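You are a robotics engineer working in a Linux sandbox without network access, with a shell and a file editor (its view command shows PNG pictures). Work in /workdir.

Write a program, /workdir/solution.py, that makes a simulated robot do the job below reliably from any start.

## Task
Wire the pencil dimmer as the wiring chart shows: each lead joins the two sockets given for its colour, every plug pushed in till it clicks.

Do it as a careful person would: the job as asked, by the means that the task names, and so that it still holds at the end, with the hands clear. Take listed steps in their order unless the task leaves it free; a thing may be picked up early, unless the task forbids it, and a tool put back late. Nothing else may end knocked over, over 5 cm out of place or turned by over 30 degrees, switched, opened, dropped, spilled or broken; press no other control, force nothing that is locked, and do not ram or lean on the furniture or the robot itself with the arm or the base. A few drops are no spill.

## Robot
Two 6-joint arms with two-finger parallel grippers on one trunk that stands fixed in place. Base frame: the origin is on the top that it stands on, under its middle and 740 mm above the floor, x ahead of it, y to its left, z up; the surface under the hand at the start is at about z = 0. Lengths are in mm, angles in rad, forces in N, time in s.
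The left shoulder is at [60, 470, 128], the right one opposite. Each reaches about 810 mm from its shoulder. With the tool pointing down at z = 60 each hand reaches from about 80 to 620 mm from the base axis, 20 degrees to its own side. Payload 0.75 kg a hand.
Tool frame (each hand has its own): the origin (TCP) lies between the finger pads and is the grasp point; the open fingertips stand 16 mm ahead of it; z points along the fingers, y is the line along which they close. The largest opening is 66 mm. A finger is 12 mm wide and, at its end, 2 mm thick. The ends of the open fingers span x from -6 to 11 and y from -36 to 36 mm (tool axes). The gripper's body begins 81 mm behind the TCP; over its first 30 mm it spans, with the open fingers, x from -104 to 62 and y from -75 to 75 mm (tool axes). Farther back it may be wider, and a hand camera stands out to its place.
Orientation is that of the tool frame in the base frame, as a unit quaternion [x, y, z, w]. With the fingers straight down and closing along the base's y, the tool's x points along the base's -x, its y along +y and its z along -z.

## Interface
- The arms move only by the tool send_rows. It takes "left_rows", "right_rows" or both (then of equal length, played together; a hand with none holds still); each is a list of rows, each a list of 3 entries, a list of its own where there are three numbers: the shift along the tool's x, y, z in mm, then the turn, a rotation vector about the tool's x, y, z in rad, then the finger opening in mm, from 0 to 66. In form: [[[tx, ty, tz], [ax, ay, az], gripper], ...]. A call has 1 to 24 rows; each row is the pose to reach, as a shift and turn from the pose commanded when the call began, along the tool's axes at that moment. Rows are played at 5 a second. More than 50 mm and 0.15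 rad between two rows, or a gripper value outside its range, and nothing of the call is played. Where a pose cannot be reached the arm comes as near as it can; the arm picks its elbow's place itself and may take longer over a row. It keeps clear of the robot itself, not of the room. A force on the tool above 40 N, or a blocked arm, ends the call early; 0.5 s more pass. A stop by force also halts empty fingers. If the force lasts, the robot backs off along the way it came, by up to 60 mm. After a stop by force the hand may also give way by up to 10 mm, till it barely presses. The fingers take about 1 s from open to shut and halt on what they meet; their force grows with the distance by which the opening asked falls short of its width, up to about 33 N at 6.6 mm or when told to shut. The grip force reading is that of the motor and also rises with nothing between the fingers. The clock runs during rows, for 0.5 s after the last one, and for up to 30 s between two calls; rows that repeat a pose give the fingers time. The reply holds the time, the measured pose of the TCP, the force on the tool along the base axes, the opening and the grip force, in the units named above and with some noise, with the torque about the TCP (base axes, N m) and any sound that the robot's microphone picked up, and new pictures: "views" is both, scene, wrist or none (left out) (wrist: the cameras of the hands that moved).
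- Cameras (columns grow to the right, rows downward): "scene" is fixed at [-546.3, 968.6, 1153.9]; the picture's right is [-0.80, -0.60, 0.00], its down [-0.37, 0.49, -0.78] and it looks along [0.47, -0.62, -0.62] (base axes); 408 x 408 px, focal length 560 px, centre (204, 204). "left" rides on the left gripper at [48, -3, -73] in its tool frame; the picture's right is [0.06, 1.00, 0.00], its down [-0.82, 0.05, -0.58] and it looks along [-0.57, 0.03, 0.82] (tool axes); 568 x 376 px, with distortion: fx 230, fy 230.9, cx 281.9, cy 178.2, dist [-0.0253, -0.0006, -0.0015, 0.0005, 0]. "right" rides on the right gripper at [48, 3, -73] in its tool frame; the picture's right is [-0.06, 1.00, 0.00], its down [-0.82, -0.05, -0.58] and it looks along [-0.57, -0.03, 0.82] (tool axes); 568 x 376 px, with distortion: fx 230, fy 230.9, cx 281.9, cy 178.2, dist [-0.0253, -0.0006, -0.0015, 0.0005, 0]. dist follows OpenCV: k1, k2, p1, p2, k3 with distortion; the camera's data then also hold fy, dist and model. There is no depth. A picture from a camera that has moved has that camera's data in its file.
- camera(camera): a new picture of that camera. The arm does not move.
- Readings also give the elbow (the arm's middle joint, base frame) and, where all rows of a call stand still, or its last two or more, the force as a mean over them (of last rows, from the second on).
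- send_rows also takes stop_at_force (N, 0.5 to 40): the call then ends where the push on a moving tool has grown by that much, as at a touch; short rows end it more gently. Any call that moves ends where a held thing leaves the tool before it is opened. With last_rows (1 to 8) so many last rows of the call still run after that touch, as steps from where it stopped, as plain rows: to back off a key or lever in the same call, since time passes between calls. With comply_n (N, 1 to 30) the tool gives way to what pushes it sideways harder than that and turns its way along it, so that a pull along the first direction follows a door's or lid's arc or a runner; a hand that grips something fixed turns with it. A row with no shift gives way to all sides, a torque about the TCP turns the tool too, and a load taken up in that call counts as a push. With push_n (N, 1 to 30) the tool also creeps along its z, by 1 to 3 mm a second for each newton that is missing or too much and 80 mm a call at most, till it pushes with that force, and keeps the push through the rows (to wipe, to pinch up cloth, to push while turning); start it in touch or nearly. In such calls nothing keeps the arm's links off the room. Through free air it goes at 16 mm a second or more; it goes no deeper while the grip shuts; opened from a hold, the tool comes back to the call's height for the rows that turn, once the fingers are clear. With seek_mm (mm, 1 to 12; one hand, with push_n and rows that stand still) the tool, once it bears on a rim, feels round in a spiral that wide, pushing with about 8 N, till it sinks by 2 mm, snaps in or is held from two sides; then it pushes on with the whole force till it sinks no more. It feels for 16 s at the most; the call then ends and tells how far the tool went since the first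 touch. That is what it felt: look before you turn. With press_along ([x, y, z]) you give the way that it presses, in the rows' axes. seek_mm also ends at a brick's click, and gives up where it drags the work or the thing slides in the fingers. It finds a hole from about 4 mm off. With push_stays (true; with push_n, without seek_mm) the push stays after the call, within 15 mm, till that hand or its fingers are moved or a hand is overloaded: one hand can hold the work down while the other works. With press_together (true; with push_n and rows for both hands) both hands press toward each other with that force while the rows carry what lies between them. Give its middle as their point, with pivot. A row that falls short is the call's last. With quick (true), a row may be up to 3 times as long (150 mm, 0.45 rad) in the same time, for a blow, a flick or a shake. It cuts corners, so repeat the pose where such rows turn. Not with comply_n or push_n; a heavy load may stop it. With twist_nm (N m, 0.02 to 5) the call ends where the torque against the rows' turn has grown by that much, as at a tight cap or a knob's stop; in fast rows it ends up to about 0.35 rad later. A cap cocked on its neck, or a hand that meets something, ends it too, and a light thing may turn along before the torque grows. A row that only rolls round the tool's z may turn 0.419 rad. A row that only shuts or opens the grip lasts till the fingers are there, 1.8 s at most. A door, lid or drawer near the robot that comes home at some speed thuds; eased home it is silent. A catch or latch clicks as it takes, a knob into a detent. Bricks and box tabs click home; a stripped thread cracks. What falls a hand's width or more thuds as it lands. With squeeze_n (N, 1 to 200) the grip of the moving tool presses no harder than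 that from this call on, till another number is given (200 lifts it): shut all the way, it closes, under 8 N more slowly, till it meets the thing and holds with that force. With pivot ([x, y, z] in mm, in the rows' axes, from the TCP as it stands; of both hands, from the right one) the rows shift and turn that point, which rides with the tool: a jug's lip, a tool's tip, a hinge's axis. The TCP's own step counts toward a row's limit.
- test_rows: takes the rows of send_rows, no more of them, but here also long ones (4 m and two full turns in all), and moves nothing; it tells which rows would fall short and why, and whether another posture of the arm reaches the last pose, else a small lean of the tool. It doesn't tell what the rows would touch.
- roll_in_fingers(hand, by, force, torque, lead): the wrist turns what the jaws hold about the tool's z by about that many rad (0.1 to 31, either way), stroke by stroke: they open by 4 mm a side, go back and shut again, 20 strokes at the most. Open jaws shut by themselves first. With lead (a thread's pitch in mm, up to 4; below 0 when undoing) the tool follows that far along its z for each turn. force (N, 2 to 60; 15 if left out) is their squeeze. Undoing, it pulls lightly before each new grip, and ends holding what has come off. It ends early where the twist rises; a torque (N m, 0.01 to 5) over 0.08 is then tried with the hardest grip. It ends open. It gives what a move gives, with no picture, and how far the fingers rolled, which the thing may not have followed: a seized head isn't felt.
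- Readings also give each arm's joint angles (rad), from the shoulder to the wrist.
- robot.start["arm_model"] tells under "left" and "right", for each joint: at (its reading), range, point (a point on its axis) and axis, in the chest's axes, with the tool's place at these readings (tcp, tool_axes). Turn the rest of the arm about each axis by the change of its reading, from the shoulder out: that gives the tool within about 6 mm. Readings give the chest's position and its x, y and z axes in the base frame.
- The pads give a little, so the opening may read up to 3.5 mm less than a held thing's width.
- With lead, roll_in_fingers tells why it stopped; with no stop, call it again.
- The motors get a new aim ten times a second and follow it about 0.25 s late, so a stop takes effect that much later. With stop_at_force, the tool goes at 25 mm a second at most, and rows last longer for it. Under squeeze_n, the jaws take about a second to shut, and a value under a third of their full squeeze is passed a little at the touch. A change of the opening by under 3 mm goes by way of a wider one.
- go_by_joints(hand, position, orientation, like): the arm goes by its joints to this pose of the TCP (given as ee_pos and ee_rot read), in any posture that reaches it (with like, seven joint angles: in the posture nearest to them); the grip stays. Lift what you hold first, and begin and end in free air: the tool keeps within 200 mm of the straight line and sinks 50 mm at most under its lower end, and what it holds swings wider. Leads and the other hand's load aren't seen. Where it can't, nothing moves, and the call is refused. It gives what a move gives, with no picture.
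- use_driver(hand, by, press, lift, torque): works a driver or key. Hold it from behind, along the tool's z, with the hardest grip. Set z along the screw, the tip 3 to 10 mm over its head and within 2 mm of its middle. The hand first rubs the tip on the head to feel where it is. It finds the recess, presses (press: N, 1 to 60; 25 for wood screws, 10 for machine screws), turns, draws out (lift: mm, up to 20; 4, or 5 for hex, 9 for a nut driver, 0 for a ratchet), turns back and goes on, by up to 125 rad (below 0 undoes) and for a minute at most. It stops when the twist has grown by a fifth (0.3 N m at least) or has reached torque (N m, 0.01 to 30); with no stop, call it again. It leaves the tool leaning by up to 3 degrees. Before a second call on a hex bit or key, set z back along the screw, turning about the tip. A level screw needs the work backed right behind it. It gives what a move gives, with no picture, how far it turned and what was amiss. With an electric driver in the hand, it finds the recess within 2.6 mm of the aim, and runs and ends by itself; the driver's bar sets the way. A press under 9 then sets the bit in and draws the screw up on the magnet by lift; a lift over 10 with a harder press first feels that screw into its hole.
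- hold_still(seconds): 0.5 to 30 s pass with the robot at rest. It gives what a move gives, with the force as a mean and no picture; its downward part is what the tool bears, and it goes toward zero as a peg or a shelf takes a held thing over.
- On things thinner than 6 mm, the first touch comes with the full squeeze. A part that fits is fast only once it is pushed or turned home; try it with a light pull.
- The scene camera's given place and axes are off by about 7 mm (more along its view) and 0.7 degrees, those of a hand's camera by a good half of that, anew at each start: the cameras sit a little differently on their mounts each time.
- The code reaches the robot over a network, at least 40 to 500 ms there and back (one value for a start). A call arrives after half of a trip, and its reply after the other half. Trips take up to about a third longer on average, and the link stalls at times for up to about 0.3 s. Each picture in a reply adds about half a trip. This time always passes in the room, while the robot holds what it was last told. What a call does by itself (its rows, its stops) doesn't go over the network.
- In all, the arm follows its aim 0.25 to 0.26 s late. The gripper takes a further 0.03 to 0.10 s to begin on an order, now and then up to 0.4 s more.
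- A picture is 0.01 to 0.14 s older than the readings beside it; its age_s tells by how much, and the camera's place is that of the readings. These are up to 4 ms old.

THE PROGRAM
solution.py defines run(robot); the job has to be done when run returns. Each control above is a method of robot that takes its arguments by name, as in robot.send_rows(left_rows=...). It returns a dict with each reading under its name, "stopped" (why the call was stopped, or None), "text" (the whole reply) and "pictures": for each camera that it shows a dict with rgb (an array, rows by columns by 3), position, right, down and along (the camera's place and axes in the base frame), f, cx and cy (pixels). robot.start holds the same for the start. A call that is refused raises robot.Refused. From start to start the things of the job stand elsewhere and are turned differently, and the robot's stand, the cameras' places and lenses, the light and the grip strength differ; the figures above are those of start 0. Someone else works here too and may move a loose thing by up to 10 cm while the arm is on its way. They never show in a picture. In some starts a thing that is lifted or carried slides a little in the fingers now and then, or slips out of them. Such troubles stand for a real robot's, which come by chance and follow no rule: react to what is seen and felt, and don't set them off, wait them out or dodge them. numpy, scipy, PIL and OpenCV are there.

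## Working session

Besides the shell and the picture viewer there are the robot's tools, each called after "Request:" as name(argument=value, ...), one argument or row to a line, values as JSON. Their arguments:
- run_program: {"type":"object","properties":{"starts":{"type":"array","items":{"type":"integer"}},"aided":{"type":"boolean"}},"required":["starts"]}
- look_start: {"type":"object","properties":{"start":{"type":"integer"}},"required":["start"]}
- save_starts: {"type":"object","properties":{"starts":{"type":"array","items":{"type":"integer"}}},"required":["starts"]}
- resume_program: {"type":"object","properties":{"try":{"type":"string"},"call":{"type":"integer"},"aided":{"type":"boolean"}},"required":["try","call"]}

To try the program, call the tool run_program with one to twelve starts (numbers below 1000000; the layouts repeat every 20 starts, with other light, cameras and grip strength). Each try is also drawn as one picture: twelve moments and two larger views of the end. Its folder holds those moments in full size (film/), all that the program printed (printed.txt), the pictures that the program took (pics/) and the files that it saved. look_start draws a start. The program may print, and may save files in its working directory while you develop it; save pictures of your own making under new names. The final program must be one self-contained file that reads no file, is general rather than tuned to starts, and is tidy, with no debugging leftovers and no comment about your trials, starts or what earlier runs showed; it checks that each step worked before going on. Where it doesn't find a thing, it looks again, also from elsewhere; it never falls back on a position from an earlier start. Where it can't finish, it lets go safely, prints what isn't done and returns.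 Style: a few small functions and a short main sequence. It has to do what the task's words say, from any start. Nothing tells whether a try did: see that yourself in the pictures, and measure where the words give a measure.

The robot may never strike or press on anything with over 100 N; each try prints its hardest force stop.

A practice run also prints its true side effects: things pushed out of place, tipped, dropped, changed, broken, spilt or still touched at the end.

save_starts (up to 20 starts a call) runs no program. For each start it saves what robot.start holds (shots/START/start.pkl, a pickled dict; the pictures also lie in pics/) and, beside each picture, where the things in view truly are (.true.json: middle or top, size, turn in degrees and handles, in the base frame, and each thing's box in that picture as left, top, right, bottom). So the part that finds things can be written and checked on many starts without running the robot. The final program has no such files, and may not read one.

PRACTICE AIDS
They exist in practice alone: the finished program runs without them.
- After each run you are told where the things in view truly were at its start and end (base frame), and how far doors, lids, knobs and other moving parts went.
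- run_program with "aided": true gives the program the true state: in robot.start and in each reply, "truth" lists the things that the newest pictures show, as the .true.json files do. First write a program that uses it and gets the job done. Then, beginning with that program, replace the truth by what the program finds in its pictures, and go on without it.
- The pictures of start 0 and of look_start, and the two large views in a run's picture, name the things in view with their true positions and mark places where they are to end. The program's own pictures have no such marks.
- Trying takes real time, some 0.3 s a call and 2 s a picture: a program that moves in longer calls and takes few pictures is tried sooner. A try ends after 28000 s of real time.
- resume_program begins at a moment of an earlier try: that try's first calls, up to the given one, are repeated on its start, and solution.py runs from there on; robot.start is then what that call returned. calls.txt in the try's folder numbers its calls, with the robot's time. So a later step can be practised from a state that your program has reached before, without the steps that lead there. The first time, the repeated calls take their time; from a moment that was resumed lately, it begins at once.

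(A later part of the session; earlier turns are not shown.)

```bash
cd /workdir && wc -l src/*.py && cat src/a_arm.py
```

```text
  392 src/a_arm.py
  125 src/b_see.py
  409 src/c_job.py
  108 src/debug.py
  106 src/x1.py
   21 src/x2.py
 1161 total
"""Wires the pencil dimmer with two arms.

Places are in mm in the panel's frame: its origin is the middle of the panel's top, its axes run like the base's.
"""
import contextlib
import itertools

import cv2
import numpy as np
from scipy.spatial.transform import Rotation

UP = np.array([0., 0., 1.])

# The arms.
SHOULDER = {'left': np.array([60., 470., 128.]), 'right': np.array([60., -470., 128.])}
UPPER_ARM, FOREARM, WRIST_TO_TCP = np.array([59.55, 0., 300.]), 300., 199.8
LIMITS = np.array([[-3.054, 3.054], [-1.815, 1.221], [.4, 2.78], [-3.054, 3.054], [0., 2.199], [-3.054, 3.054]])
STICTION = np.array([.003, .012, .009, .004, .005, .004])
STIFFNESS = np.array([150., 220, 230, 150, 150, 150])
FINGER = np.array([[5, 0, 0], [-5, 0, 0], [-39, 2, -78], [-39, 80, -78], [15, 70, -45], [15, 16, -45], [6, 2, 0]])
HAND_WEIGHT, HAND_MIDDLE = 7., [-15, 0, 95]
NARROW, WIDE = 28., 66.

# What each arm learns from its pictures, and how far off each value may be beforehand.
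ZERO, SAG, PLAY, CAMERA_SHIFT, CAMERA_TURN, PANEL_PLACE, PANEL_TURN = map(slice, (0, 6, 12, 18, 21, 24, 27), (6, 12, 18, 21, 24, 27, 30))
SPREAD = np.r_[[.03] * 3, [.05] * 3, 1e-6, .004, .008, [.02] * 3, [.0015] * 3, [.005] * 3, [4] * 3, [.007] * 3, 60, 60, 2, .006, .006, .1]

# The kit.
SOCKETS = np.array([[x, y, 0.] for x in (32, -32) for y in (150, 90, 30, -30, -90, -150)])
RED_SOCKETS = np.isin(np.arange(12), (0, 5))
CLICK_IN, POP_OUT = 'snap', 'pop'


class Setback(Exception):
    """A step has not worked."""


# ---------------------------------------------------------------- geometry

def unit(v):
    return v / np.linalg.norm(v, axis=-1, keepdims=True)


def rotation(vector):
    return cv2.Rodrigues(np.asarray(vector, float))[0]


def rotation_vector(matrix):
    return Rotation.from_matrix(matrix).as_rotvec()


def links(side, q):
    """Elbow, wrist, hand axes and joint axes in the base frame."""
    waist = rotation([0, 0, q[0]])
    elbow = SHOULDER[side] + waist @ rotation([0, q[1], 0]) @ UPPER_ARM
    forearm = waist @ rotation([0, q[1] + q[2], 0]) @ rotation([0, 0, q[3]])
    hand = forearm @ rotation([0, q[4], 0]) @ rotation([0, 0, q[5]])
    axes = np.array([UP, waist[:, 1], waist[:, 1], forearm[:, 2], forearm[:, 1], hand[:, 2]])
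    return elbow, elbow + FOREARM * forearm[:, 2], hand, axes


def forward(side, q):
    _, wrist, hand, _ = links(side, q)
    return wrist + WRIST_TO_TCP * hand[:, 2], hand


def inverse(side, place, axes):
    wrist = place - WRIST_TO_TCP * axes[:, 2] - SHOULDER[side]
    upper, crank = np.linalg.norm(UPPER_ARM), np.arctan2(UPPER_ARM[0], UPPER_ARM[2])
    bend = np.arccos(np.clip((wrist @ wrist - upper ** 2 - FOREARM ** 2) / (2 * upper * FOREARM), -1, 1))
    waist = np.arctan2(wrist[1], wrist[0])
    lean = np.arctan2(np.hypot(*wrist[:2]), wrist[2]) - np.arctan2(FOREARM * np.sin(bend), upper + FOREARM * np.cos(bend))
    m = (rotation([0, 0, waist]) @ rotation([0, lean + bend, 0])).T @ axes
    return np.array([waist, lean - crank, bend + crank,
                     np.arctan2(m[1, 2], m[0, 2]), np.arccos(np.clip(m[2, 2], -1, 1)), np.arctan2(m[2, 1], -m[2, 0])])


def sweeps(side, q, point):
    """How a point of the hand, given from the wrist, moves for a rad of each joint."""
    elbow, wrist, hand, axes = links(side, q)
    return np.cross(axes, wrist + hand @ point - [SHOULDER[side], SHOULDER[side], elbow, wrist, wrist, wrist])


def levers(side, q, point):
    """Each joint's lever (m) for a downward force on a point of the hand."""
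    return -sweeps(side, q, point)[:, 2] / 1000


def straight(side, start, goal, count):
    """Postures from start to goal in which the wrist turns evenly while the fingers follow a straight line."""
    path = np.linspace(start, goal, count + 1)
    for q, place in zip(path, np.linspace(forward(side, start)[0], forward(side, goal)[0], count + 1)):
        for _ in range(4):
            q[:3] += np.linalg.solve(sweeps(side, q, [0, 0, WRIST_TO_TCP])[:3].T, place - forward(side, q)[0]).clip(-.3, .3)
            q.clip(*LIMITS.T, out=q)
    return path


def slack(q):
    """How far a posture is from the nearest joint limit; the elbow needs only half as much room as the others."""
    return min(np.minimum(q - LIMITS[:, 0], LIMITS[:, 1] - q) * [1, 1, 2, 1, 1, 1])


# ---------------------------------------------------------------- pictures

class View:
    """A picture with its camera's place and axes."""

    def __init__(self, picture, place, axes):
        self.rgb, self.place, self.axes = picture['rgb'], place, axes
        self.lens = np.array([[picture['f'], 0, picture['cx']], [0, picture.get('fy', picture['f']), picture['cy']], [0, 0, 1.]])
        self.dist = np.array(picture.get('dist', np.zeros(5)), float)

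    def pixels(self, points):
        seen = (np.asarray(points, float) - self.place) @ self.axes
        x, y = (np.clip(seen[..., i] / np.maximum(seen[..., 2], 1e-3), -2, 2) for i in (0, 1))
        k1, k2, p1, p2, k3 = self.dist
        r = x * x + y * y
        gain = 1 + r * (k1 + r * (k2 + r * k3)) + 2 * p1 * y + 2 * p2 * x
        return np.stack([x * gain + p2 * r, y * gain + p1 * r], -1) * self.lens.diagonal()[:2] + self.lens[:2, 2]

    def rays(self, pixels):
        flat = cv2.undistortPoints(np.array(pixels, float).reshape(-1, 1, 2), self.lens, self.dist)[:, 0]
        return unit(np.c_[flat, np.ones(len(flat))]) @ self.axes.T

    def on_level(self, pixels, z):
        rays = self.rays(pixels)
        return self.place + rays * (z - self.place[2]) / np.minimum(rays[:, 2:], -1e-3)

    def sample(self, points, image=None):
        return cv2.remap(self.rgb if image is None else image, self.pixels(points).astype(np.float32), None, cv2.INTER_LINEAR)


def outlines(mask):
    return cv2.findContours(mask.astype(np.uint8), cv2.RETR_LIST, cv2.CHAIN_APPROX_NONE)[0]


def find_discs(view):
    """Column, row and redness of whatever looks like an empty socket."""
    green = view.rgb[..., 1].astype(np.float32)
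    paper = cv2.morphologyEx(cv2.GaussianBlur(green, (0, 0), 1), cv2.MORPH_CLOSE, np.ones((55, 55)))
    dark = (cv2.resize(green / (paper + 1), None, fx=2, fy=2) < .66).astype(np.uint8)
    for outline in outlines(dark):
        if cv2.contourArea(outline) < 700:
            cv2.drawContours(dark, [outline], -1, 1, -1)
    discs = []
    for outline in outlines(cv2.morphologyEx(dark, cv2.MORPH_OPEN, cv2.getStructuringElement(cv2.MORPH_ELLIPSE, (9, 9)))):
        if 100 < cv2.contourArea(outline) < 12000:
            rim = view.on_level((outline[:, 0] + .5) / 2 - .5, 0)[:, :2].astype(np.float32)
            (x, y), (short, long), _ = cv2.fitEllipse(rim)
            if max(12, .7 * long) < short and long < 23 and abs(cv2.contourArea(rim) / (np.pi * short * long / 4) - 1) < .025:
                r, g, _ = view.sample([[[x + dx, y + dy, 0] for dx in (-4, 4) for dy in (-4, 4)]])[0].mean(0)
                discs.append([*view.pixels([x, y, 0]), r > 1.5 * g])
    return np.array(discs).reshape(-1, 3)


def find_sockets(view, doubt):
    """Places and pixels of the sockets in a view that may be off by `doubt` mm."""
    discs = find_discs(view)
    if not len(discs):
        return [], []
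    seen, grid = view.on_level(discs[:, :2], 0) @ [1, 1j, 0], SOCKETS @ [1, 1j, 0]
    trials = [seen]
    for (a, b), (i, j) in itertools.product(itertools.combinations(seen, 2), itertools.permutations(grid, 2)):
        turn = (i - j) / (a - b + 1e-9)
        if abs(i - a) < doubt and abs(abs(turn) - 1) < .15 and abs(np.angle(turn)) < .3:
            trials.append((seen - a) * turn + i)
    gaps = abs(grid[:, None] - np.array(trials)[:, None]) + 99 * (RED_SOCKETS[:, None] != discs[:, 2])
    scores = np.exp(-(gaps.min(2) / 8) ** 2).sum(1)
    scores[0] += 1.5
    gaps = gaps[scores.argmax()]
    found = gaps.min(1) < 10
    return SOCKETS[found], discs[gaps.argmin(1)[found], :2]


def fingertip_corners(views):
    """Pixels of the four corners of the open fingertips, which alone are dark in every view."""
    origin = np.array([130, 70])
    grey = np.max([cv2.GaussianBlur(v.rgb.mean(2, dtype=np.float32), (0, 0), .6) for v in views], 0)
    grey = cv2.resize(grey[origin[1]:230, origin[0]:440], None, fx=4, fy=4)
    fingers = sorted(outlines(grey < np.percentile(grey, [8, 70]).mean()), key=cv2.contourArea)[-2:]
    fingers = sorted(((f[:, 0] + .5) / 4 - .5 + origin for f in fingers), key=lambda f: f[:, 0].mean())
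    corners = []
    for rim, inward in zip(fingers, (1, -1)):
        rim = np.roll(rim, 250 - np.argmax(rim @ [inward, -1]), 0)[:500]
        along = np.linalg.norm(rim - rim[250], axis=1) * np.sign((rim - rim[250]) @ [inward, 1])
        edges = []
        for low, high in ((26, 48), (3, 15), (-30, -6)):
            dx, dy, x, y = cv2.fitLine(rim[(low < along) & (along < high)].astype(np.float32), cv2.DIST_HUBER, 0, .01, .01).ravel()
            edges.append(np.cross([x, y, 1], [dx, dy, 0]))
        corners += [c[:2] / c[2] for c in np.cross(edges[:2], edges[1:])]
    return np.array(corners)


# ---------------------------------------------------------------- arms

class Arm:
    """An arm that calibrates itself against the sockets. Its hand's place is the middle of the fingertips."""

    def __init__(self, robot, side):
        self.robot, self.side, self.sign = robot, side, 1 if side == 'left' else -1
        self.held, self.heard = None, set()
        self.read(robot.start)
        self.aim, self.opening, self.droop = self.q, WIDE, np.zeros(6)
        self.model, self.doubt = np.zeros(len(SPREAD)), np.diag(SPREAD ** 2)
        self.model[PANEL_PLACE] = 335, -95, 36
        picture = robot.start['pictures'][side]
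        place, axes = forward(side, self.q)
        self.mount = axes.T @ (picture['position'] - place)
        self.mount_axes = axes.T @ np.transpose([picture['right'], picture['down'], picture['along']])
        self.tips = np.array([2.75, 0, 16]) - self.mount
        self.learn(picture, 150)

    def read(self, reply):
        axes = Rotation.from_quat(reply[self.side + '_ee_rot']).as_matrix()
        self.q = inverse(self.side, np.array(reply[self.side + '_ee_pos']), axes)
        self.width = reply[self.side + '_grip_width']
        self.listen(reply)

    def listen(self, reply):
        self.heard |= {sound for sound in (CLICK_IN, POP_OUT) if sound in reply.get('text', '')}

    def joint_errors(self, q, model):
        return model[ZERO] + model[SAG] * HAND_WEIGHT * levers(self.side, q, HAND_MIDDLE) + model[PLAY]

    def eye(self, model):
        """The camera's true place and the hand's true axes."""
        place, axes = forward(self.side, self.q + self.joint_errors(self.q, model))
        to_panel = rotation(model[PANEL_TURN]).T
        return to_panel @ (place + axes @ (self.mount + model[CAMERA_SHIFT]) - model[PANEL_PLACE]), to_panel @ axes

    def hand(self):
        place, axes = self.eye(self.model)
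        return place + axes @ self.tips, axes

    def joints(self, place, axes):
        """The joint readings at which the hand truly has this pose."""
        to_base = rotation(self.model[PANEL_TURN])
        tcp = place - axes @ (self.tips + self.mount + self.model[CAMERA_SHIFT])
        q = inverse(self.side, to_base @ tcp + self.model[PANEL_PLACE], to_base @ axes)
        return q - self.joint_errors(q - self.model[ZERO], self.model)

    def view(self, picture, model):
        place, axes = self.eye(model)
        return View(picture, place, axes @ rotation(model[CAMERA_TURN]) @ self.mount_axes)

    def learn(self, picture, doubt):
        """Updates the model from the sockets in a picture (iterated Kalman filter)."""
        sockets, pixels = find_sockets(self.view(picture, self.model), doubt)
        if not len(sockets):
            return
        self.model[PLAY] *= .7
        self.doubt[PLAY] *= .7
        self.doubt[:, PLAY] *= .7
        self.doubt[PLAY, PLAY] += np.diag(.5 * SPREAD[PLAY] ** 2)
        model = self.model
        for step in range(5):
            trials = [model, *(model + np.diag(SPREAD / 1000))]
            miss, *others = [(self.view(picture, m).pixels(sockets) - pixels).ravel() for m in trials]
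            slope = (others - miss).T * 1000 / SPREAD
            noise = .06 + np.repeat((miss.reshape(-1, 2) ** 2).sum(1), 2) if step > 1 else np.ones(len(miss))
            gain = self.doubt @ slope.T @ np.linalg.inv(slope @ self.doubt @ slope.T + np.diag(noise))
            model = self.model + gain @ (slope @ (model - self.model) - miss)
        self.model, self.doubt = model, self.doubt - gain @ slope @ self.doubt
        self.doubt = (self.doubt + self.doubt.T) / 2

    def look(self, doubt=28):
        reply = self.robot.camera(camera=self.side)
        self.listen(reply)
        picture = reply['pictures'][self.side]
        axes = np.transpose([picture['right'], picture['down'], picture['along']]) @ self.mount_axes.T
        self.q = inverse(self.side, picture['position'] - axes @ self.mount, axes)
        self.learn(picture, doubt)
        view = self.view(picture, self.model)
        view.free = self.past_fingers(view)
        return view

    def past_fingers(self, view):
        """1 for each pixel that the fingers leave free."""
        place, axes = self.hand()
        free = np.ones(view.rgb.shape[:2], np.uint8)
        for side in (1, -1):
            corners = (FINGER + [0, max(self.width / 2, 7), 0]) * [1, side, 1]
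            cv2.fillPoly(free, [view.pixels(place + corners @ axes.T).astype(np.int32)], 0)
        return free

    def calibrate(self):
        """Looks at the sockets from several sides, then measures where the fingertips are."""
        views = []
        for place, heading, tilt in (([-20, 100, 150], 0, -5), ([-20, 100, 110], 70, 0), ([-90, 100, 90], 10, 30),
                                     ([0, 150, 90], -20, -25), ([0, 190, 90], -80, -40)):
            self.go_near(np.multiply(place, [1, self.sign, 1]), self.leaning(heading, tilt))
            views.append(self.look(28 if views else 150))
        rays = views[-1].rays(fingertip_corners(views)) @ self.hand()[1]
        rays /= rays[:, 2:]
        self.tips = rays.mean(0) * self.width / (rays[2:, 1] - rays[:2, 1]).mean()

    def leaning(self, heading, tilt):
        """Hand axes with the fingers tilted from straight down toward a heading: 0 degrees is ahead, 90 the other arm's side."""
        return rotation([0, 0, -self.sign * np.radians(heading)]) @ rotation([0, np.pi - np.radians(tilt), 0])

    def park(self):
        self.opening = WIDE
        swing({self: inverse(self.side, np.array([260., self.sign * 300, 220]), self.leaning(20, 10))})

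    def go(self, place, axes):
        return swing({self: self.joints(place, axes)})

    def go_near(self, place, axes):
        """Goes to a pose, or as near to it as the arm reaches with ease."""
        homeward = unit((SHOULDER[self.side] - self.model[PANEL_PLACE] - place) * [1, 1, 0])
        places = (place + way * homeward for way in sorted(range(-200, 200, 10), key=abs))
        self.go(next((p for p in places if slack(self.joints(p, axes)) > .15), place), axes)

    def nudge(self, place, axes, touching=False):
        """A fine move: each joint is aimed past its goal by what friction and weight take."""
        goal = self.joints(place, axes)
        way = np.clip((goal - self.q) / .002, -1, 1)
        reply = swing({self: goal + self.droop + STICTION * way})
        if not touching:
            self.droop = np.clip(self.droop + .4 * (abs(way) == 1) * np.clip(goal - self.q, -.008, .008), -.025, .025)
        return reply

    def press(self, place, axes, force):
        """Aims at a pose and loads each joint so that the fingertips push straight down."""
        goal = self.joints(place, axes)
        way = np.clip((goal - self.joints(place + UP, axes)) / .0005, -1, 1)
        load = force * levers(self.side, goal, [0, 0, WRIST_TO_TCP + 14]) / STIFFNESS
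        return swing({self: goal + self.droop + STICTION * way + load})

    def grip(self, opening):
        self.opening = opening
        play({self: [self.aim]})

    def release(self):
        """Opens the fingers and draws them back."""
        self.held = None
        self.grip(max(self.opening, NARROW))
        place, axes = self.hand()
        self.go_near(place - 60 * axes[:, 2], axes)

    def rise(self, height=140):
        place, axes = self.hand()
        if place[2] < height - 20:
            self.go_near(np.r_[place[:2], height], axes)

    def settle(self):
        """Ends a small move by the faintest force: after a stop the commanded pose is known again, as the measured one."""
        self.aim = self.q
        play({self: [self.q - [0, way, 0, 0, 0, 0] for way in (.05, .01)]}, stop_at_force=.5)


def rows_for(arm, start, path):
    place, axes = forward(arm.side, start)
    poses = (forward(arm.side, q) for q in path)
    return [[(axes.T @ (p - place)).tolist(), rotation_vector(axes.T @ a).tolist(), float(arm.opening)] for p, a in poses]


def play(paths, **options):
    """Sends one or both arms through lists of postures."""
    rows = {arm.side + '_rows': rows_for(arm, arm.aim, path) for arm, path in paths.items()}
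    robot = next(iter(paths)).robot
    try:
        reply = robot.send_rows(**rows, **options)
    except robot.Refused as refusal:
        raise Setback(refusal)
    for arm, path in paths.items():
        arm.read(reply)
        arm.aim = arm.q if reply['stopped'] else path[-1]
    return reply


def swing(goals):
    """Moves one or both hands straight to postures."""
    if min(map(slack, goals.values())) < .01:
        raise Setback('a pose is out of reach')
    count = 1
    for arm, goal in goals.items():
        fine = straight(arm.side, arm.aim, goal, 6)
        for a, b in zip(fine, fine[1:]):
            shift, turn, _ = rows_for(arm, a, [b])[0]
            count = max(count, int(6 * max(np.linalg.norm(shift) / 40, np.linalg.norm(turn) / .125, abs(b - a).max() / .25)) + 1)
    paths = {arm: straight(arm.side, arm.aim, goal, count)[1:] for arm, goal in goals.items()}
    for part in np.array_split(np.arange(count), (count + 19) // 20):
        reply = play({arm: path[part] for arm, path in paths.items()})
        if reply['stopped']:
            raise Setback(reply['stopped'])
        if 'out of reach' in reply['text']:
            for arm in goals:
                arm.settle()
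            raise Setback('a move has fallen short')
    return reply
```

```bash
cd /workdir && cat src/b_see.py
```

```text
# ---------------------------------------------------------------- free room

# Blocks: middle x and y, half sizes, top. Table, board and panel; the panel's parts and the bins beside the board.
FLOORS = [(0, 0, 900, 900, -36), (0, 0, 150, 410, -24), (0, 0, 120, 180, 0)]
PARTS = [(-78, 120, 12, 18, 16), (-78, 0, 8, 50, 15), (-78, -120, 4, 26, 12), (78, 0, 18, 150, 30),
         (0, 600, 200, 187, 45), (0, -600, 200, 187, 45)]
CHART_FOOT, CHART_LEAN = 172., np.radians(28)
HAND = np.array([[x, side * y, z] for side in (1, -1) for x, y, z in (
    (0, 15, -6), (11, 0, -25), (11, 23, -25), (-16, 23, -25), (16, 0, -50), (16, 17, -50), (16, 33, -50), (-27, 33, -50),
    (22, 0, -78), (22, 20, -78), (22, 36, -78), (-39, 36, -78), (15, 25, -97), (15, 50, -97), (15, 75, -97), (15, 75, -135),
    (-42, 0, -97), (-42, 40, -97), (-42, 75, -97), (-42, 75, -135), (40, 12, -86), (56, 12, -86), (59, 12, -108),
    (35, 25, -140), (35, 25, -180), (35, 25, -230), (-35, 25, -230), (-75, 21, -100), (-107, 0, -112), (-107, 21, -112))], float)


def floor_under(place):
    return max(top for x, y, dx, dy, top in FLOORS if abs(place[0] - x) < dx and abs(place[1] - y) < dy)


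def room(points, more_blocks=()):
    """Each point's distance from the kit and the chart."""
    blocks = np.array([*FLOORS, *PARTS, *more_blocks])[:, None]
    from_blocks = np.maximum((abs(points[:, :2] - blocks[..., :2]) - blocks[..., 2:4]).max(2), points[:, 2] - blocks[..., 4])
    from_chart = (CHART_FOOT - points[:, 0]) * np.cos(CHART_LEAN) + points[:, 2] * np.sin(CHART_LEAN)
    return np.minimum(from_blocks.min(0), from_chart - 5)


def clearance(arm, place, axes, seated):
    """The least distance of a hand in this pose from the kit, the chart, the seated plugs and the robot's mast."""
    mast = (*-arm.model[PANEL_PLACE][:2], 30, 30, 900)
    return room(place + HAND @ axes.T, [mast, *((*SOCKETS[s, :2], 6, 6, 56) for s in seated)]).min()


# ---------------------------------------------------------------- plugs

# Hue, its tolerance and the least saturation of each colour.
PAINTS = {'red': (0, 9, .42), 'orange': (22, 7, .55), 'yellow': (45, 7, .58), 'green': (128, 30, .33), 'blue': (226, 11, .3), 'black': None}

# Edges on one half of a plug: way from its middle toward the tip, to the side and toward the camera; their outward
# normal (first two parts); how much the plug's colour counts just inside and just outside of them.
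EDGES = np.array([
    [25.5, .6, 0, 1, 0, -.3, -.3], [20, 1.9, 0, 0, 1, -1, -.7], [14, 1.9, 0, 0, 1, -1, -.7],
    [8.65, 1, 5, 1, 0, 1, -.7], [8.65, 3.3, 4, 1, 0, 1, -.7], [6, 6.13, 0, 0, 1, 1, -.7], [1, 6.13, 0, 0, 1, 1, -.7],
    [-6, 6.13, 0, 0, 1, .5, -.7], [-14, 6.13, 0, 0, 1, .5, -.7], [-17.3, 1, 6, -1, 0, 1, 0], [-17.3, 3.5, 5, -1, 0, 1, 0],
    [-19, 4.7, 0, -.57, .82, 1, -.7], [-21, 1.2, 3, -1, 0, .5, .5], [-24, 2.8, 0, 0, 1, .5, -.7], [-28, 2.3, 0, 0, 1, .5, -.7]])
EDGES = np.r_[EDGES, EDGES * [1, -1, 1, 1, -1, 1, 1]]
TO_TIP, PIN_LENGTH = 25., 16.


def likeness(rgb, colour):
    """How much each pixel has this colour, from 0 to 1."""
    hue, saturation, value = cv2.split(cv2.cvtColor(rgb.astype(np.float32) / 255, cv2.COLOR_RGB2HSV))
    if colour == 'black':
        return np.clip((.55 - value) / .15, 0, 1) * np.clip((.12 - saturation * value) / .05, 0, 1)
    middle, tolerance, least = PAINTS[colour]
    return np.clip(2 - abs((hue - middle + 180) % 360 - 180) / tolerance, 0, 1) * np.clip((saturation - least) / .2 + .5, 0, 1) * (value > .07)


def features(view, colour):
    """The smoothed picture, and where it has the colour."""
    rgb = cv2.GaussianBlur(view.rgb.astype(np.float32), (0, 0), .7)
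    return rgb, likeness(rgb, colour) * view.free


def agreement(scores, count):
    return np.sqrt(np.sort(np.maximum(scores, 0), 0)[-count:]).mean(0) ** 2


def plug_match(view, rgb, paint, middles, axes, blur):
    """How well plugs at these poses fit a view, going by colour and contrast at their edges, which may be `blur` mm off."""
    side = unit(np.cross(axes, middles - view.place))
    frames = np.stack([axes, side, np.cross(axes, side)], 1)
    edges, normals = middles[:, None] + EDGES[:, :3] @ frames, EDGES[:, 3:5] @ frames[:, :2]
    near = normals * (blur + np.linalg.norm(middles - view.place, axis=1) / 260)[:, None, None]
    contrast = np.linalg.norm(view.sample(edges - near, rgb) - view.sample(edges + near, rgb), axis=2)
    inside, outside = (view.sample(edges + way * (blur + 1.1) * normals, paint) for way in (-1, 1))
    return (inside @ EDGES[:, 5] / 20 + outside @ EDGES[:, 6] / 25) * (.5 + 1.5 * np.mean(contrast / (contrast + 40), 1))


def find_plug(views, colour, middle, reach, axis, sway, shun=(), witnesses=3):
    """Middle, axis and score of the best plug within `reach` of a place and about `sway` of an axis."""
    def possible(places):
        apart = np.linalg.norm(places[:, None] - np.reshape(shun, (-1, 3)), axis=2) > 25
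        return apart.all(1) & (room(places + 5 * UP) > 6) & (abs(places - middle) - reach < 4).all(1)

    dice = np.random.default_rng(0)
    images = [features(view, colour) for view in views]
    middles = middle + dice.uniform(-1, 1, (int(np.prod(np.ones(3) * reach) / 6000) + 2, 1000, 3)) * reach
    middles = middles[agreement([v.sample(middles, paint) for v, (_, paint) in zip(views, images)], witnesses) > .4]
    middles = middles[possible(middles)]
    if not len(middles):
        return middle, axis, 0
    middles = dice.choice(middles, 20000 if np.max(sway) > .2 else 2000)
    axes = unit(axis + dice.normal(size=middles.shape) * sway)
    for step in np.geomspace(3, .05, 14):
        scores = agreement([plug_match(v, *i, middles, axes, .5 * step) for v, i in zip(views, images)], witnesses) * possible(middles)
        best = np.argsort(.015 * np.log1p((((axes - axis) / sway) ** 2).sum(1)) - scores)[:25]
        found = middles[best[0]], axes[best[0]], scores[best[0]]
        poses = np.c_[middles, 17 * axes][best]
        trials = dice.choice(poses, (3, 600))
        poses = np.r_[poses, trials[0] + (trials[1] - trials[2]) * dice.random((600, 1)) + step * dice.normal(size=(600, 6))]
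        middles, axes = poses[:, :3], unit(poses[:, 3:])
    return found


def read_chart(view):
    """The two sockets of each colour, from the twelve dots of the chart's diagram; None if they are not all plain."""
    up, left = np.mgrid[20:230:1.5, 330:-150:-1.5]
    flat = view.sample(np.dstack([CHART_FOOT + up * np.sin(CHART_LEAN), left, up * np.cos(CHART_LEAN)]),
                       np.where(view.free[..., None], view.rgb, 255).astype(np.uint8))
    paints = [likeness(flat, colour).astype(np.float32) for colour in PAINTS]
    dots = np.array([cv2.blur(p, (6, 6)) - cv2.blur(p, (21, 21)) for p in paints])
    any_dot, best = dots.max(0), (0,)
    for scale, turn in itertools.product(np.arange(.85, 1.16, .02), np.arange(-.09, .1, .03)):
        grid = np.array([35 * column + 37j * row for row in (.5, -.5) for column in np.arange(-2.5, 3)]) * scale * np.exp(1j * turn)
        rows, columns = np.round([grid.imag, grid.real]).astype(int)
        total = sum(np.roll(any_dot, (-r, -c), (0, 1)) for r, c in zip(rows, columns))
        if total.max() > best[0]:
            r, c = np.unravel_index(total.argmax(), total.shape)
            best = total.max(), dots[:, (rows + r) % total.shape[0], (columns + c) % total.shape[1]]
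    if best[0] and best[1].max(0).min() > .3:
        wiring = {colour: np.flatnonzero(best[1].argmax(0) == k).tolist() for k, colour in enumerate(PAINTS)}
        if all(len(sockets) == 2 for sockets in wiring.values()):
            return wiring
```

```bash
cd /workdir && cat src/c_job.py; cat src/debug.py
```

```text
# ---------------------------------------------------------------- grips

# What a hand holds: a plug's middle and axis in the hand's axes, or one of these.
BY_WIRE, ASKEW = 'by its wire', 'askew'
WIRE_HOLD = 65.
LIKELY, PLAIN = .55, .75


def serves(arm, socket):
    return arm.sign * SOCKETS[socket, 1] > 0


def grip_angle(axis):
    return np.degrees(np.arctan2(axis[0], axis[2]))


def usable(held):
    """Whether a plug can go into a socket as it is held."""
    return isinstance(held, tuple) and 30 < grip_angle(held[1]) < 61 and -4 < held[0] @ held[1] < 15


def grasp_axes(axis, below, angle):
    """Hand axes with the fingers at an angle (degrees) to a plug, the camera on the side `below`."""
    below, angle = unit(below - axis * (below @ axis)), np.radians(angle)
    x, z = np.sin(angle) * axis + np.cos(angle) * below, np.cos(angle) * axis - np.sin(angle) * below
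    return np.column_stack([x, np.cross(z, x), z])


def shut_on(arm, middle, axis):
    arm.grip(0)
    if not 8 < arm.width < 14:
        raise Setback('the fingers have missed the plug')
    place, axes = arm.hand()
    arm.held = (middle - place) @ axes * [1, 0, 1], unit(axis @ axes * [1, 0, 1])


def socket_pose(arm, socket, held, heading):
    """The pose of a hand in which the plug that it holds stands upright with its tip on a socket."""
    middle, axis = held
    axes = arm.leaning(heading, grip_angle(axis))
    return SOCKETS[socket] - axes @ (middle + TO_TIP * axis), axes


def measure_grip(arm, colour, place, axes):
    """Looks at the held plug on the way down to a socket. The pictures tell its tip well, its lean only roughly."""
    views = [arm.look()]
    for height in (50, 25):
        arm.go(place + height * UP, axes)
        views.append(arm.look())
    for view in views:
        view.place, view.axes = views[-1].place, views[-1].axes
    (place, axes), (middle, axis) = arm.hand(), arm.held
    seen_middle, seen_axis, score = find_plug(views, colour, place + axes @ middle, 10, axes @ axis, .05)
    tip, seen_axis = (seen_middle + TO_TIP * seen_axis - place) @ axes, seen_axis @ axes
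    axis = unit(axis + seen_axis) if np.linalg.norm(seen_axis - axis) < .17 else seen_axis
    arm.held = (tip - TO_TIP * axis, axis) if score > PLAIN else ASKEW


def touch(arm, spot, axes):
    """Sets the pin down and presses lightly. Returns where it first touched and whether it sank in."""
    for height in (14, 8, 5, 3, 2.5, 2, 1.5):
        arm.nudge(spot + height * UP, axes, touching=height == 14)
        if height <= 3 and np.linalg.norm((arm.hand()[0] - spot)[:2]) < .9:
            break
    arm.nudge(spot - 1.5 * UP, axes, touching=True)
    first = now = arm.hand()[0]
    for force in (4, 7, 7):
        arm.press(np.r_[spot[:2], now[2] - 1.5], axes, force)
        now = arm.hand()[0]
        if now[2] < first[2] - 4:
            return now, True
    return first, False


def enter(arm, place, axes, misses):
    """Feels for the hole, each time where it is then most likely, and returns the place at which the pin went in."""
    forth, aside = np.mgrid[-7:7.1:.25, -5:5.1:.25].reshape(2, -1, 1)
    offsets = forth * np.cross(axes[:, 1], UP) + aside * axes[:, 1]
    for _ in range(5):
        odds = 1 / (6 + forth ** 2 + 2.5 * aside ** 2).ravel()
        for miss in misses:
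            odds *= np.clip(np.linalg.norm((offsets - miss)[:, :2], axis=1) / 1.9, .5, 1) ** 3
        reached, sank = touch(arm, place + offsets[odds.argmax()], axes)
        if sank:
            misses.clear()
            return np.r_[reached[:2], place[2]]
        misses.append(reached - place)
    raise Setback('the pin does not find the hole')


def push_home(arm, place, axes):
    """Pushes until the plug jumps home with a click. One that binds is let go for a moment, so that it can straighten."""
    for forces in ((5, 9, 12, 15), (9, 13, 17), (9, 13, 17, 21)):
        for force in forces:
            height = arm.hand()[0][2]
            arm.press(place - PIN_LENGTH * UP, axes, force)
            if CLICK_IN in arm.heard and (height - arm.hand()[0][2] > 1.8 or force >= 17):
                return
        if arm.hand()[0][2] > place[2] - 9:
            break
        swing({arm: arm.q})
        arm.grip(18)
        arm.grip(0)
        place = np.r_[arm.hand()[0][:2], place[2]]
        if arm.width < 8:
            break
    if CLICK_IN not in arm.heard:
        pull_out(arm, place, axes)
        raise Setback('the plug does not click')


def pull_out(arm, place, axes):
    heard = set(arm.heard)
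    for force in (5, 10, 14, 18, 22):
        arm.press(place - 5 * UP, axes, -force)
        if arm.hand()[0][2] > place[2] - 7:
            break
    arm.heard = heard


# ---------------------------------------------------------------- the job

class Job:
    """One hand lifts a lead by a plug, the other takes the end that hangs down, then the plugs go in one by one."""

    def __init__(self, robot):
        self.arms = Arm(robot, 'left'), Arm(robot, 'right')
        self.seated, self.survey, self.misses, self.touches, self.latest = {}, [], [], [], None

    def other(self, arm):
        return self.arms[arm is self.arms[0]]

    def calibrate(self):
        for arm in self.arms:
            self.other(arm).park()
            arm.calibrate()
        arm.park()
        self.hanging_place = np.array([-110, -arm.model[PANEL_PLACE][1], 330])

    def read_wiring(self):
        for place, arm in itertools.product(([100, 130, 175], [60, 100, 190], [110, 60, 160]), self.arms):
            arm.go_near(np.array(place), arm.leaning(20, 52))
            wiring = read_chart(arm.look())
            arm.park()
            if wiring:
                return wiring
        raise Setback('the chart cannot be read')

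    def look_around(self):
        views = []
        for arm in self.arms:
            for x, y, tilt in ((40, 250, 5), (-10, 150, 10), (-65, 260, 5), (-100, 140, 5), (-130, 260, -5), (-160, 150, -10)):
                arm.go_near(np.array([x, arm.sign * y, 175]), arm.leaning(0, tilt))
                views.append(arm.look())
            arm.park()
        return views

    def look_at(self, arm, target, heading, tilt, distance=85):
        place, axes = target - distance * arm.leaning(heading, tilt + 10)[:, 2], arm.leaning(heading, tilt)
        while clearance(arm, place, axes, self.seated) < 30 and place[2] < 150:
            place = place + 10 * UP
        arm.go_near(place, axes)
        return arm.look()

    def plan_pick(self, middle, axis, sockets):
        """Merit, arm, place and axes of the best grip on a lying plug; a flat grip can go into a socket as it is."""
        plans = []
        for arm, angle, flip in itertools.product(self.arms, (48, 54, 75, 90, 110), (1, -1)):
            axes = grasp_axes(axis, UP, angle) * [flip, flip, 1]
            place = middle - 3 * axis
            place[2] = max(place[2] - 4, floor_under(place) + 4.5)
            ease = min(clearance(arm, place, axes, self.seated), 7, 50 * min(slack(arm.joints(place + z * UP, axes)) for z in (0, 90)))
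            flat = angle < 60 and flip == 1 and any(serves(arm, s) for s in sockets)
            plans.append((ease + 2 * flat - abs(angle - (48 if flat else 90)) / 50 + arm.sign * middle[1] / 500, arm, place, axes))
        return max(plans, key=lambda plan: plan[0])

    def choose_plug(self, colour, sockets):
        """Middle and axis of the plug by which a lying lead is best picked up."""
        self.survey = self.survey or self.look_around()
        plugs = []
        for _ in range(3):
            shun = self.misses + [plug[0] for plug in plugs]
            plugs.append(find_plug(self.survey, colour, np.array([-60, 0, -8]), [212, 440, 24], np.zeros(3), [1, 1, .25], shun))
        best = max(plug[2] for plug in plugs)
        middle, axis, score = max(plugs, key=lambda p: self.plan_pick(*p[:2], sockets)[0] + 40 * min(p[2], .88 * best) - p[0][0] / 100)
        if score < .2:
            self.misses = []
            raise Setback('no plug is in sight')
        self.misses = [*self.misses[-1:], middle]
        return middle, axis

    def pick_up(self, colour, sockets):
        middle, axis = self.choose_plug(colour, sockets)
        arm = self.plan_pick(middle, axis, sockets)[1]
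        arm.go_near(np.r_[min(middle[0], 20), middle[1], 150], arm.leaning(80, 20))
        views = [self.look_at(arm, middle, heading, 15) for heading in (80, -20)]
        middle, axis, score = find_plug(views, colour, middle, 18, np.zeros(3), [1, 1, .3])
        merit, chosen, place, axes = self.plan_pick(middle, axis, sockets)
        if score < LIKELY or merit < -3:
            raise Setback('no plug can be gripped there')
        if chosen is not arm:
            arm.rise()
            arm.park()
            arm = chosen
        arm.opening = NARROW
        arm.go_near(np.r_[min(place[0], 20), place[1], 130], axes)
        arm.go(place + 45 * UP, axes)
        if find_plug([arm.look()], colour, middle, 3, axis, .05)[2] < LIKELY:
            raise Setback('the plug has moved')
        for height in (22, 10, 3, 0):
            arm.nudge(place + height * UP, axes, touching=height < 5)
        shut_on(arm, middle, axis)
        self.misses = []

    def hang(self, arm):
        """Lifts a lead clear of everything; returns where its free end should hang, and how far off that may be."""
        self.other(arm).rise()
        self.other(arm).park()
        arm.rise()
        x, y, z = arm.hand()[0]
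        if z < 280:
            arm.go_near(np.array([min(x, 30), y, 320]), arm.leaning(70, 48))
        arm.go(self.hanging_place, arm.leaning(50, 48))
        return arm.hand()[0] + [25, 0, -230], 80

    def present(self, arm, socket):
        """Holds the plug that hangs from the gripped wire out to the other hand; returns the same as hang."""
        self.other(arm).park()
        arm.go(np.array([-100, SOCKETS[socket, 1] + 50 * arm.sign, 160]), arm.leaning(90, 66))
        return arm.hand()[0] - WIRE_HOLD * UP, 35

    def sight(self, arm, colour, guess, doubt):
        """Two views of a hanging plug, its middle and its axis, once it has been seen at the same place twice."""
        arm.opening = WIDE
        views, last = [], None
        for heading in (50, 90, 45, 95, 55, 100, 40, 80, 45, 85):
            target, distance = (guess, 55 + 1.25 * doubt) if last is None else (last, 90)
            views.append(self.look_at(arm, target, heading, 46, distance))
            if len(views) > 1:
                middle, axis, score = find_plug(views[-2:], colour, guess, doubt * np.array([1, 1, .75]), -UP, .4)
                if score > LIKELY and last is not None and np.linalg.norm(middle - last) < 4:
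                    return views[-2:], middle, axis
                last = middle if score > PLAIN - .03 * len(views) else None
        raise Setback('no plug hangs there')

    def take(self, arm, colour, guess, doubt, by_wire):
        """Grips a hanging plug, or the wire just above it."""
        views, middle, axis = self.sight(arm, colour, guess, doubt)
        self.latest = arm

        def merit(axes):
            ease = min(slack(arm.joints(middle - way * axes[:, 2], axes)) for way in (0, 40))
            turn = np.linalg.norm(rotation_vector(axes.T @ arm.leaning(50, 52)))
            return min(clearance(arm, middle, axes, self.seated), 60 * ease, 15) - 10 * turn

        axes = max((grasp_axes(axis, -arm.leaning(heading, 90)[:, 2], 52) for heading in range(-40, 141, 10)), key=merit)
        back = np.cross(axes[:, 1], axis)
        arm.opening = 44.
        arm.go(middle + 30 * back - 5 * axis, axes)
        middle, axis, score = find_plug(views + [arm.look()], colour, middle, 4, axis, .05)
        axes = arm.leaning(50, 72) if by_wire else grasp_axes(axis, back, 52)
        place = middle - (WIRE_HOLD if by_wire else 6) * axis + 5 * axes[:, 2]
        for way in (14, 3, 0):
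            arm.nudge(place + way * back, axes)
        if by_wire:
            arm.grip(0)
            arm.held = BY_WIRE
        else:
            shut_on(arm, middle, axis)

    def move_both(self, poses):
        """Moves both hands together; one that is up high first steps aside."""
        for arm in self.arms:
            if arm.hand()[0][2] > 280:
                arm.go(self.hanging_place + [0, 130 * arm.sign, -90], arm.leaning(45, 48))
        swing({arm: arm.joints(*pose) for arm, pose in poses.items()})

    def let_go(self, arm):
        """Leaves a lead hanging from the other hand, or else lays it down."""
        other = self.other(arm)
        if not other.held:
            arm.rise()
            for height in (90, 5):
                arm.go_near(np.array([-135, arm.hand()[0][1], height]), arm.leaning(50, 48))
        elif arm.held is not BY_WIRE:
            self.move_both({a: (self.hanging_place + [0, 85 * a.sign, -140], a.leaning(50, 50)) for a in self.arms})
            self.move_both({other: (self.hanging_place, other.leaning(50, 48)),
                            arm: (self.hanging_place + [10, 50 * arm.sign, -205], arm.leaning(50, 65))})
        arm.release()

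    def roomiest_heading(self, arm, socket, held):
        def merit(heading):
            place, axes = socket_pose(arm, socket, held, heading)
            ease = min(slack(arm.joints(place + z * UP, axes)) for z in (-PIN_LENGTH, 60))
            return min(clearance(arm, place - PIN_LENGTH * UP, axes, self.seated.keys() - {socket}), 13, 50 * ease) - abs(heading - 30) / 25
        return max(range(0, 91, 5), key=merit)

    def insert(self, arm, colour, socket):
        other, heading = self.other(arm), self.roomiest_heading(arm, socket, arm.held)
        place, axes = socket_pose(arm, socket, arm.held, heading)
        self.move_both({arm: (place + 85 * UP, axes), other: (SOCKETS[socket] + [-10, 130 * other.sign, 150], other.leaning(60, 50))})
        measure_grip(arm, colour, place, axes)
        if len(self.touches) >= 15:
            arm.held, self.touches = ASKEW, []
        if not usable(arm.held) or abs(axes[:, 2] @ UP + arm.held[1][2]) > .08:
            raise Setback('the plug has shifted in the fingers')
        place, axes = socket_pose(arm, socket, arm.held, heading)
        arm.heard.discard(CLICK_IN)
        push_home(arm, enter(arm, place, axes, self.touches), axes)
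        self.seated[socket], arm.held = colour, None
        swing({arm: arm.q})
        arm.release()
        arm.rise()

    def unplug(self, socket):
        """Takes a lead by its seated plug again, so that the loose end can be hung up."""
        arm = next(a for a in self.arms if serves(a, socket))
        axis = np.array([np.sin(.87), 0, np.cos(.87)])
        held = 6 * axis - 4 * UP, axis
        place, axes = socket_pose(arm, socket, held, self.roomiest_heading(arm, socket, held))
        for a in self.arms:
            a.rise()
        self.other(arm).park()
        arm.opening = NARROW
        for height in (80, 0):
            arm.go(place - 40 * axes[:, 2] + height * UP, axes)
        arm.look()
        for way in (25, 10, 2, 0):
            arm.nudge(place - PIN_LENGTH * UP - way * axes[:, 2], axes)
        shut_on(arm, SOCKETS[socket] + (TO_TIP - PIN_LENGTH) * UP, -UP)
        del self.seated[socket]
        pull_out(arm, place, axes)

    def step(self, colour, sockets):
        """Does the next thing that a lead needs, going by what the hands hold."""
        if not self.grips_hold():
            raise Setback('the lead has slipped')
        empty = [s for s in sockets if s not in self.seated]
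        holders = [arm for arm in self.arms if arm.held]
        ready = {arm: s for s in empty for arm in holders if serves(arm, s) and usable(arm.held)}
        spare = [arm for arm in holders if arm not in ready and (arm.held is not BY_WIRE or len(holders) > len(empty))]
        if not holders and len(empty) == 2:
            self.pick_up(colour, sockets)
        elif not holders:
            self.unplug(*self.seated.keys() & sockets)
        elif len(holders) < len(empty):
            taker = self.other(holders[0])
            self.take(taker, colour, *self.hang(holders[0]), bool(ready) and not any(serves(taker, s) for s in sockets))
        elif spare:
            self.let_go(min(spare, key=lambda arm: arm is self.latest))
        elif ready:
            self.insert(*[(arm, colour, s) for arm, s in ready.items()][0])
        else:
            self.take(self.other(holders[0]), colour, *self.present(holders[0], empty[0]), False)

    def grips_hold(self):
        """Updates what the hands hold from how far they are open; False if one has lost its lead."""
        lost = [arm for arm in self.arms if arm.held and arm.width < .25]
        for arm in self.arms:
            arm.held = None if arm in lost else ASKEW if isinstance(arm.held, tuple) and arm.width < 8 else arm.held
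        return not lost

    def recover(self):
        self.survey = []
        self.grips_hold()
        for arm in self.arms:
            for action in ([arm.rise] if arm.held else [arm.release, arm.rise, arm.park]):
                with contextlib.suppress(Setback):
                    action()

    def wire(self, colour, sockets):
        for _ in range(40):
            if self.seated.keys() >= set(sockets):
                break
            try:
                self.step(colour, sockets)
            except Setback as setback:
                print(colour, setback)
                self.recover()
        for arm in self.arms:
            with contextlib.suppress(Setback):
                if arm.held:
                    self.let_go(arm)
                arm.rise()
                arm.park()

    def inspect(self):
        """Forgets the plugs that are no longer seen to be seated."""
        views = self.look_around()
        for socket, colour in list(self.seated.items()):
            middle, _, score = find_plug(views, colour, SOCKETS[socket] + 12 * UP, 2, -UP, .03)
            print('CHECK', socket + 1, round(score, 2), middle - SOCKETS[socket])


def awkwardness(sockets):
    """Back row first, and last the leads at the panel's ends, which the hands have to pass over."""
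    x, y, _ = SOCKETS[sockets].mean(0)
    return abs(y) > 100, -x, y


def run(robot):
    job = Job(robot)
    job.calibrate()
    wiring = job.read_wiring()
    for colour in sorted(wiring, key=lambda c: awkwardness(wiring[c])):
        job.wire(colour, wiring[colour])
    job.inspect()


# ================= development only
import pickle, base64, sys, time, traceback
np.set_printoptions(precision=1, suppress=True, linewidth=200)
cv2.setNumThreads(1)
ARMS, LAST, NCALL = {}, {}, [0]
def note(*a):
    with open('notes.txt', 'a') as f: f.write(' '.join(str(x) for x in a) + '\n')
def caller():
    f, out = sys._getframe(2), []
    while f and f.f_code.co_name != 'run':
        if f.f_code.co_name not in ('play', 'swing', '<lambda>', '<listcomp>', '_look', 'call', 'w', '_play'): out.append(f.f_code.co_name)
        f = f.f_back
    return '.'.join(out[::-1][-3:])
def snapshot(r, **kw):
    r = dict(r); r.pop('arm_model', None)
    r['pictures'] = {c: {**p, 'rgb': cv2.imencode('.png', p['rgb'])[1]} for c, p in r.get('pictures', {}).items()}
    st = {s: {k: (tuple(v) if isinstance(v, tuple) else v) for k, v in a.__dict__.items() if k not in ('robot', 'other')} for s, a in ARMS.items()}
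    with open('log.pkl', 'ab') as f: pickle.dump(dict(n=NCALL[0], r=r, state=st, **kw), f)
class Spy:
    def __init__(s, robot): s.robot, s.start, s.Refused = robot, robot.start, robot.Refused
    def __getattr__(s, name):
        def call(**kw):
            NCALL[0] += 1
            r = LAST['r'] = getattr(s.robot, name)(**kw)
            return r
        return call
_play0, _look0, _init0 = play, Arm.look, Arm.__init__
def play(paths, **kw):
    r = _play0(paths, **kw); tag = caller()
    extra = [l for l in r['text'].split('\n') if not l.startswith(('time_s', 'left_', 'right_', 'chest', 'left joints', 'right joints', 'stops so far'))]
    for a in paths:
        note(NCALL[0], tag, a.side[0].upper(), r['time_s'], a.hand()[0], 'lag', np.round((a.aim - a.q) * 1000).astype(int), 'F', np.round(r.get(a.side + '_mean force', r[a.side + '_force'])).astype(int), 'w', a.width, *extra)
    snapshot(r, tag=tag)
    return r
def _look(a, *k, **kw):
    before = a.hand()[0]; v = _look0(a, *k, **kw); tag = caller()
    note(NCALL[0], tag, 'LOOK', a.side[0].upper(), 'moved', a.hand()[0] - before)
    v.n, v.truth = NCALL[0], LAST['r'].get('truth')
    snapshot(LAST['r'], tag=tag, side=a.side)
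    return v
def _init(a, robot, side):
    if STATE: a.__dict__.update(pickle.loads(base64.b64decode(STATE))[side]); a.robot = robot
    else: _init0(a, robot, side)
    ARMS[side] = a
Arm.look, Arm.__init__ = _look, _init
if 'STATE' not in globals(): STATE = None
else:
    NCALL[0] = CALL0
    Arm.calibrate = lambda a: None
_run0 = run
def run(robot):
    t = time.process_time()
    try: _run0(Spy(robot))
    except Exception: note(traceback.format_exc()); print('EXC', traceback.format_exc()[-60:])
    note('cpu', time.process_time() - t)
def panel_of(truth):
    nom = {'red': (-98, 1), 'green': (0, 1), 'orange': (98, 1), 'yellow': (-98, -1), 'blue': (0, -1), 'black': (98, -1)}
    a, b = [], []
    for c, (x, s) in nom.items():
        P = [t['centre'] for t in truth if t['name'] == c + ' banana plug']
        if len(P) == 2: a.append(x + 241.4j * s); b.append(np.mean(P, 0) @ [1, 1j, 0])
    a, b = np.array(a), np.array(b); k = np.vdot(a - a.mean(), b - b.mean()); k /= abs(k); o = b.mean() - k * a.mean()
    return np.array([o.real, o.imag, 36]), rotation([0, 0, np.angle(k)])
def true_plugs(truth, colour, panel):
    lead = [t for t in truth if t['name'] == colour + ' patch lead']
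    out = []
    for t in truth:
        if t['name'] == colour + ' banana plug':
            c = np.array(t['centre']); ax = -UP
            if lead:
                k = np.array(lead[0]['corners']); d = abs(np.linalg.norm(k - c, axis=1) - 27)
                if d.min() < 3: ax = unit(c - k[d.argmin()])
            out.append(((c - panel[0]) @ panel[1], ax @ panel[1], t['tilt']))
    return out
if 'Job' in globals():
    _find0, _jinit0, _step0, _rec0, _chart0 = find_plug, Job.__init__, Job.step, Job.recover, read_chart
    PANEL, NREC = [None], [0]
    def find_plug(views, colour, *a):
        p, ax, s = _find0(views, colour, *a); o = ''
        for v in views[::-1]:
            T = true_plugs(v.truth, colour, PANEL[0]) if v.truth and PANEL[0] else []
            if T:
                ce, ta, tl = min(T, key=lambda x: np.linalg.norm(x[0] - p)); sd = unit(np.cross(ta, ce - views[-1].place)); B = np.array([np.cross(sd, ta), sd, ta])
                o = f'err {B @ (p - ce)} ang {np.degrees(B @ ax)[:2]}'
                if np.linalg.norm(p - ce) < 20: break
        note('  FIND', [v.n for v in views][-3:], colour, '%.2f' % s, p, (ax * 100).round().astype(int), o)
        with open('finds.pkl', 'ab') as f: pickle.dump(dict(tag=caller(), views=[v.n for v in views], colour=colour, args=a, out=(p, ax, s), panel=PANEL[0]), f)
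        return p, ax, s
    def read_chart(v):
        w = _chart0(v); note('CHART', w); return w
    def _jinit(j, robot):
        _jinit0(j, robot)
        if STATE: j.seated = dict(SEATED)
        elif 'truth' in robot.start: PANEL[0] = panel_of(robot.start['truth'])
    def _step(j, colour, sockets):
        note('STEP', colour, sorted(j.seated), [(round(grip_angle(a.held[1])), a.held[0]) if isinstance(a.held, tuple) else a.held for a in j.arms])
        for a in j.arms:
            if isinstance(a.held, str): a.held = BY_WIRE if a.held == BY_WIRE else ASKEW
        try: _step0(j, colour, sockets)
        except Setback as e:
            note('SETBACK', e); NREC[0] += 1
            if NREC[0] > MAXREC: raise RuntimeError('too many')
            raise
    Job.__init__, Job.step = _jinit, _step
    MAXREC = 10
def print(*a): note('PRINT', *a)
```

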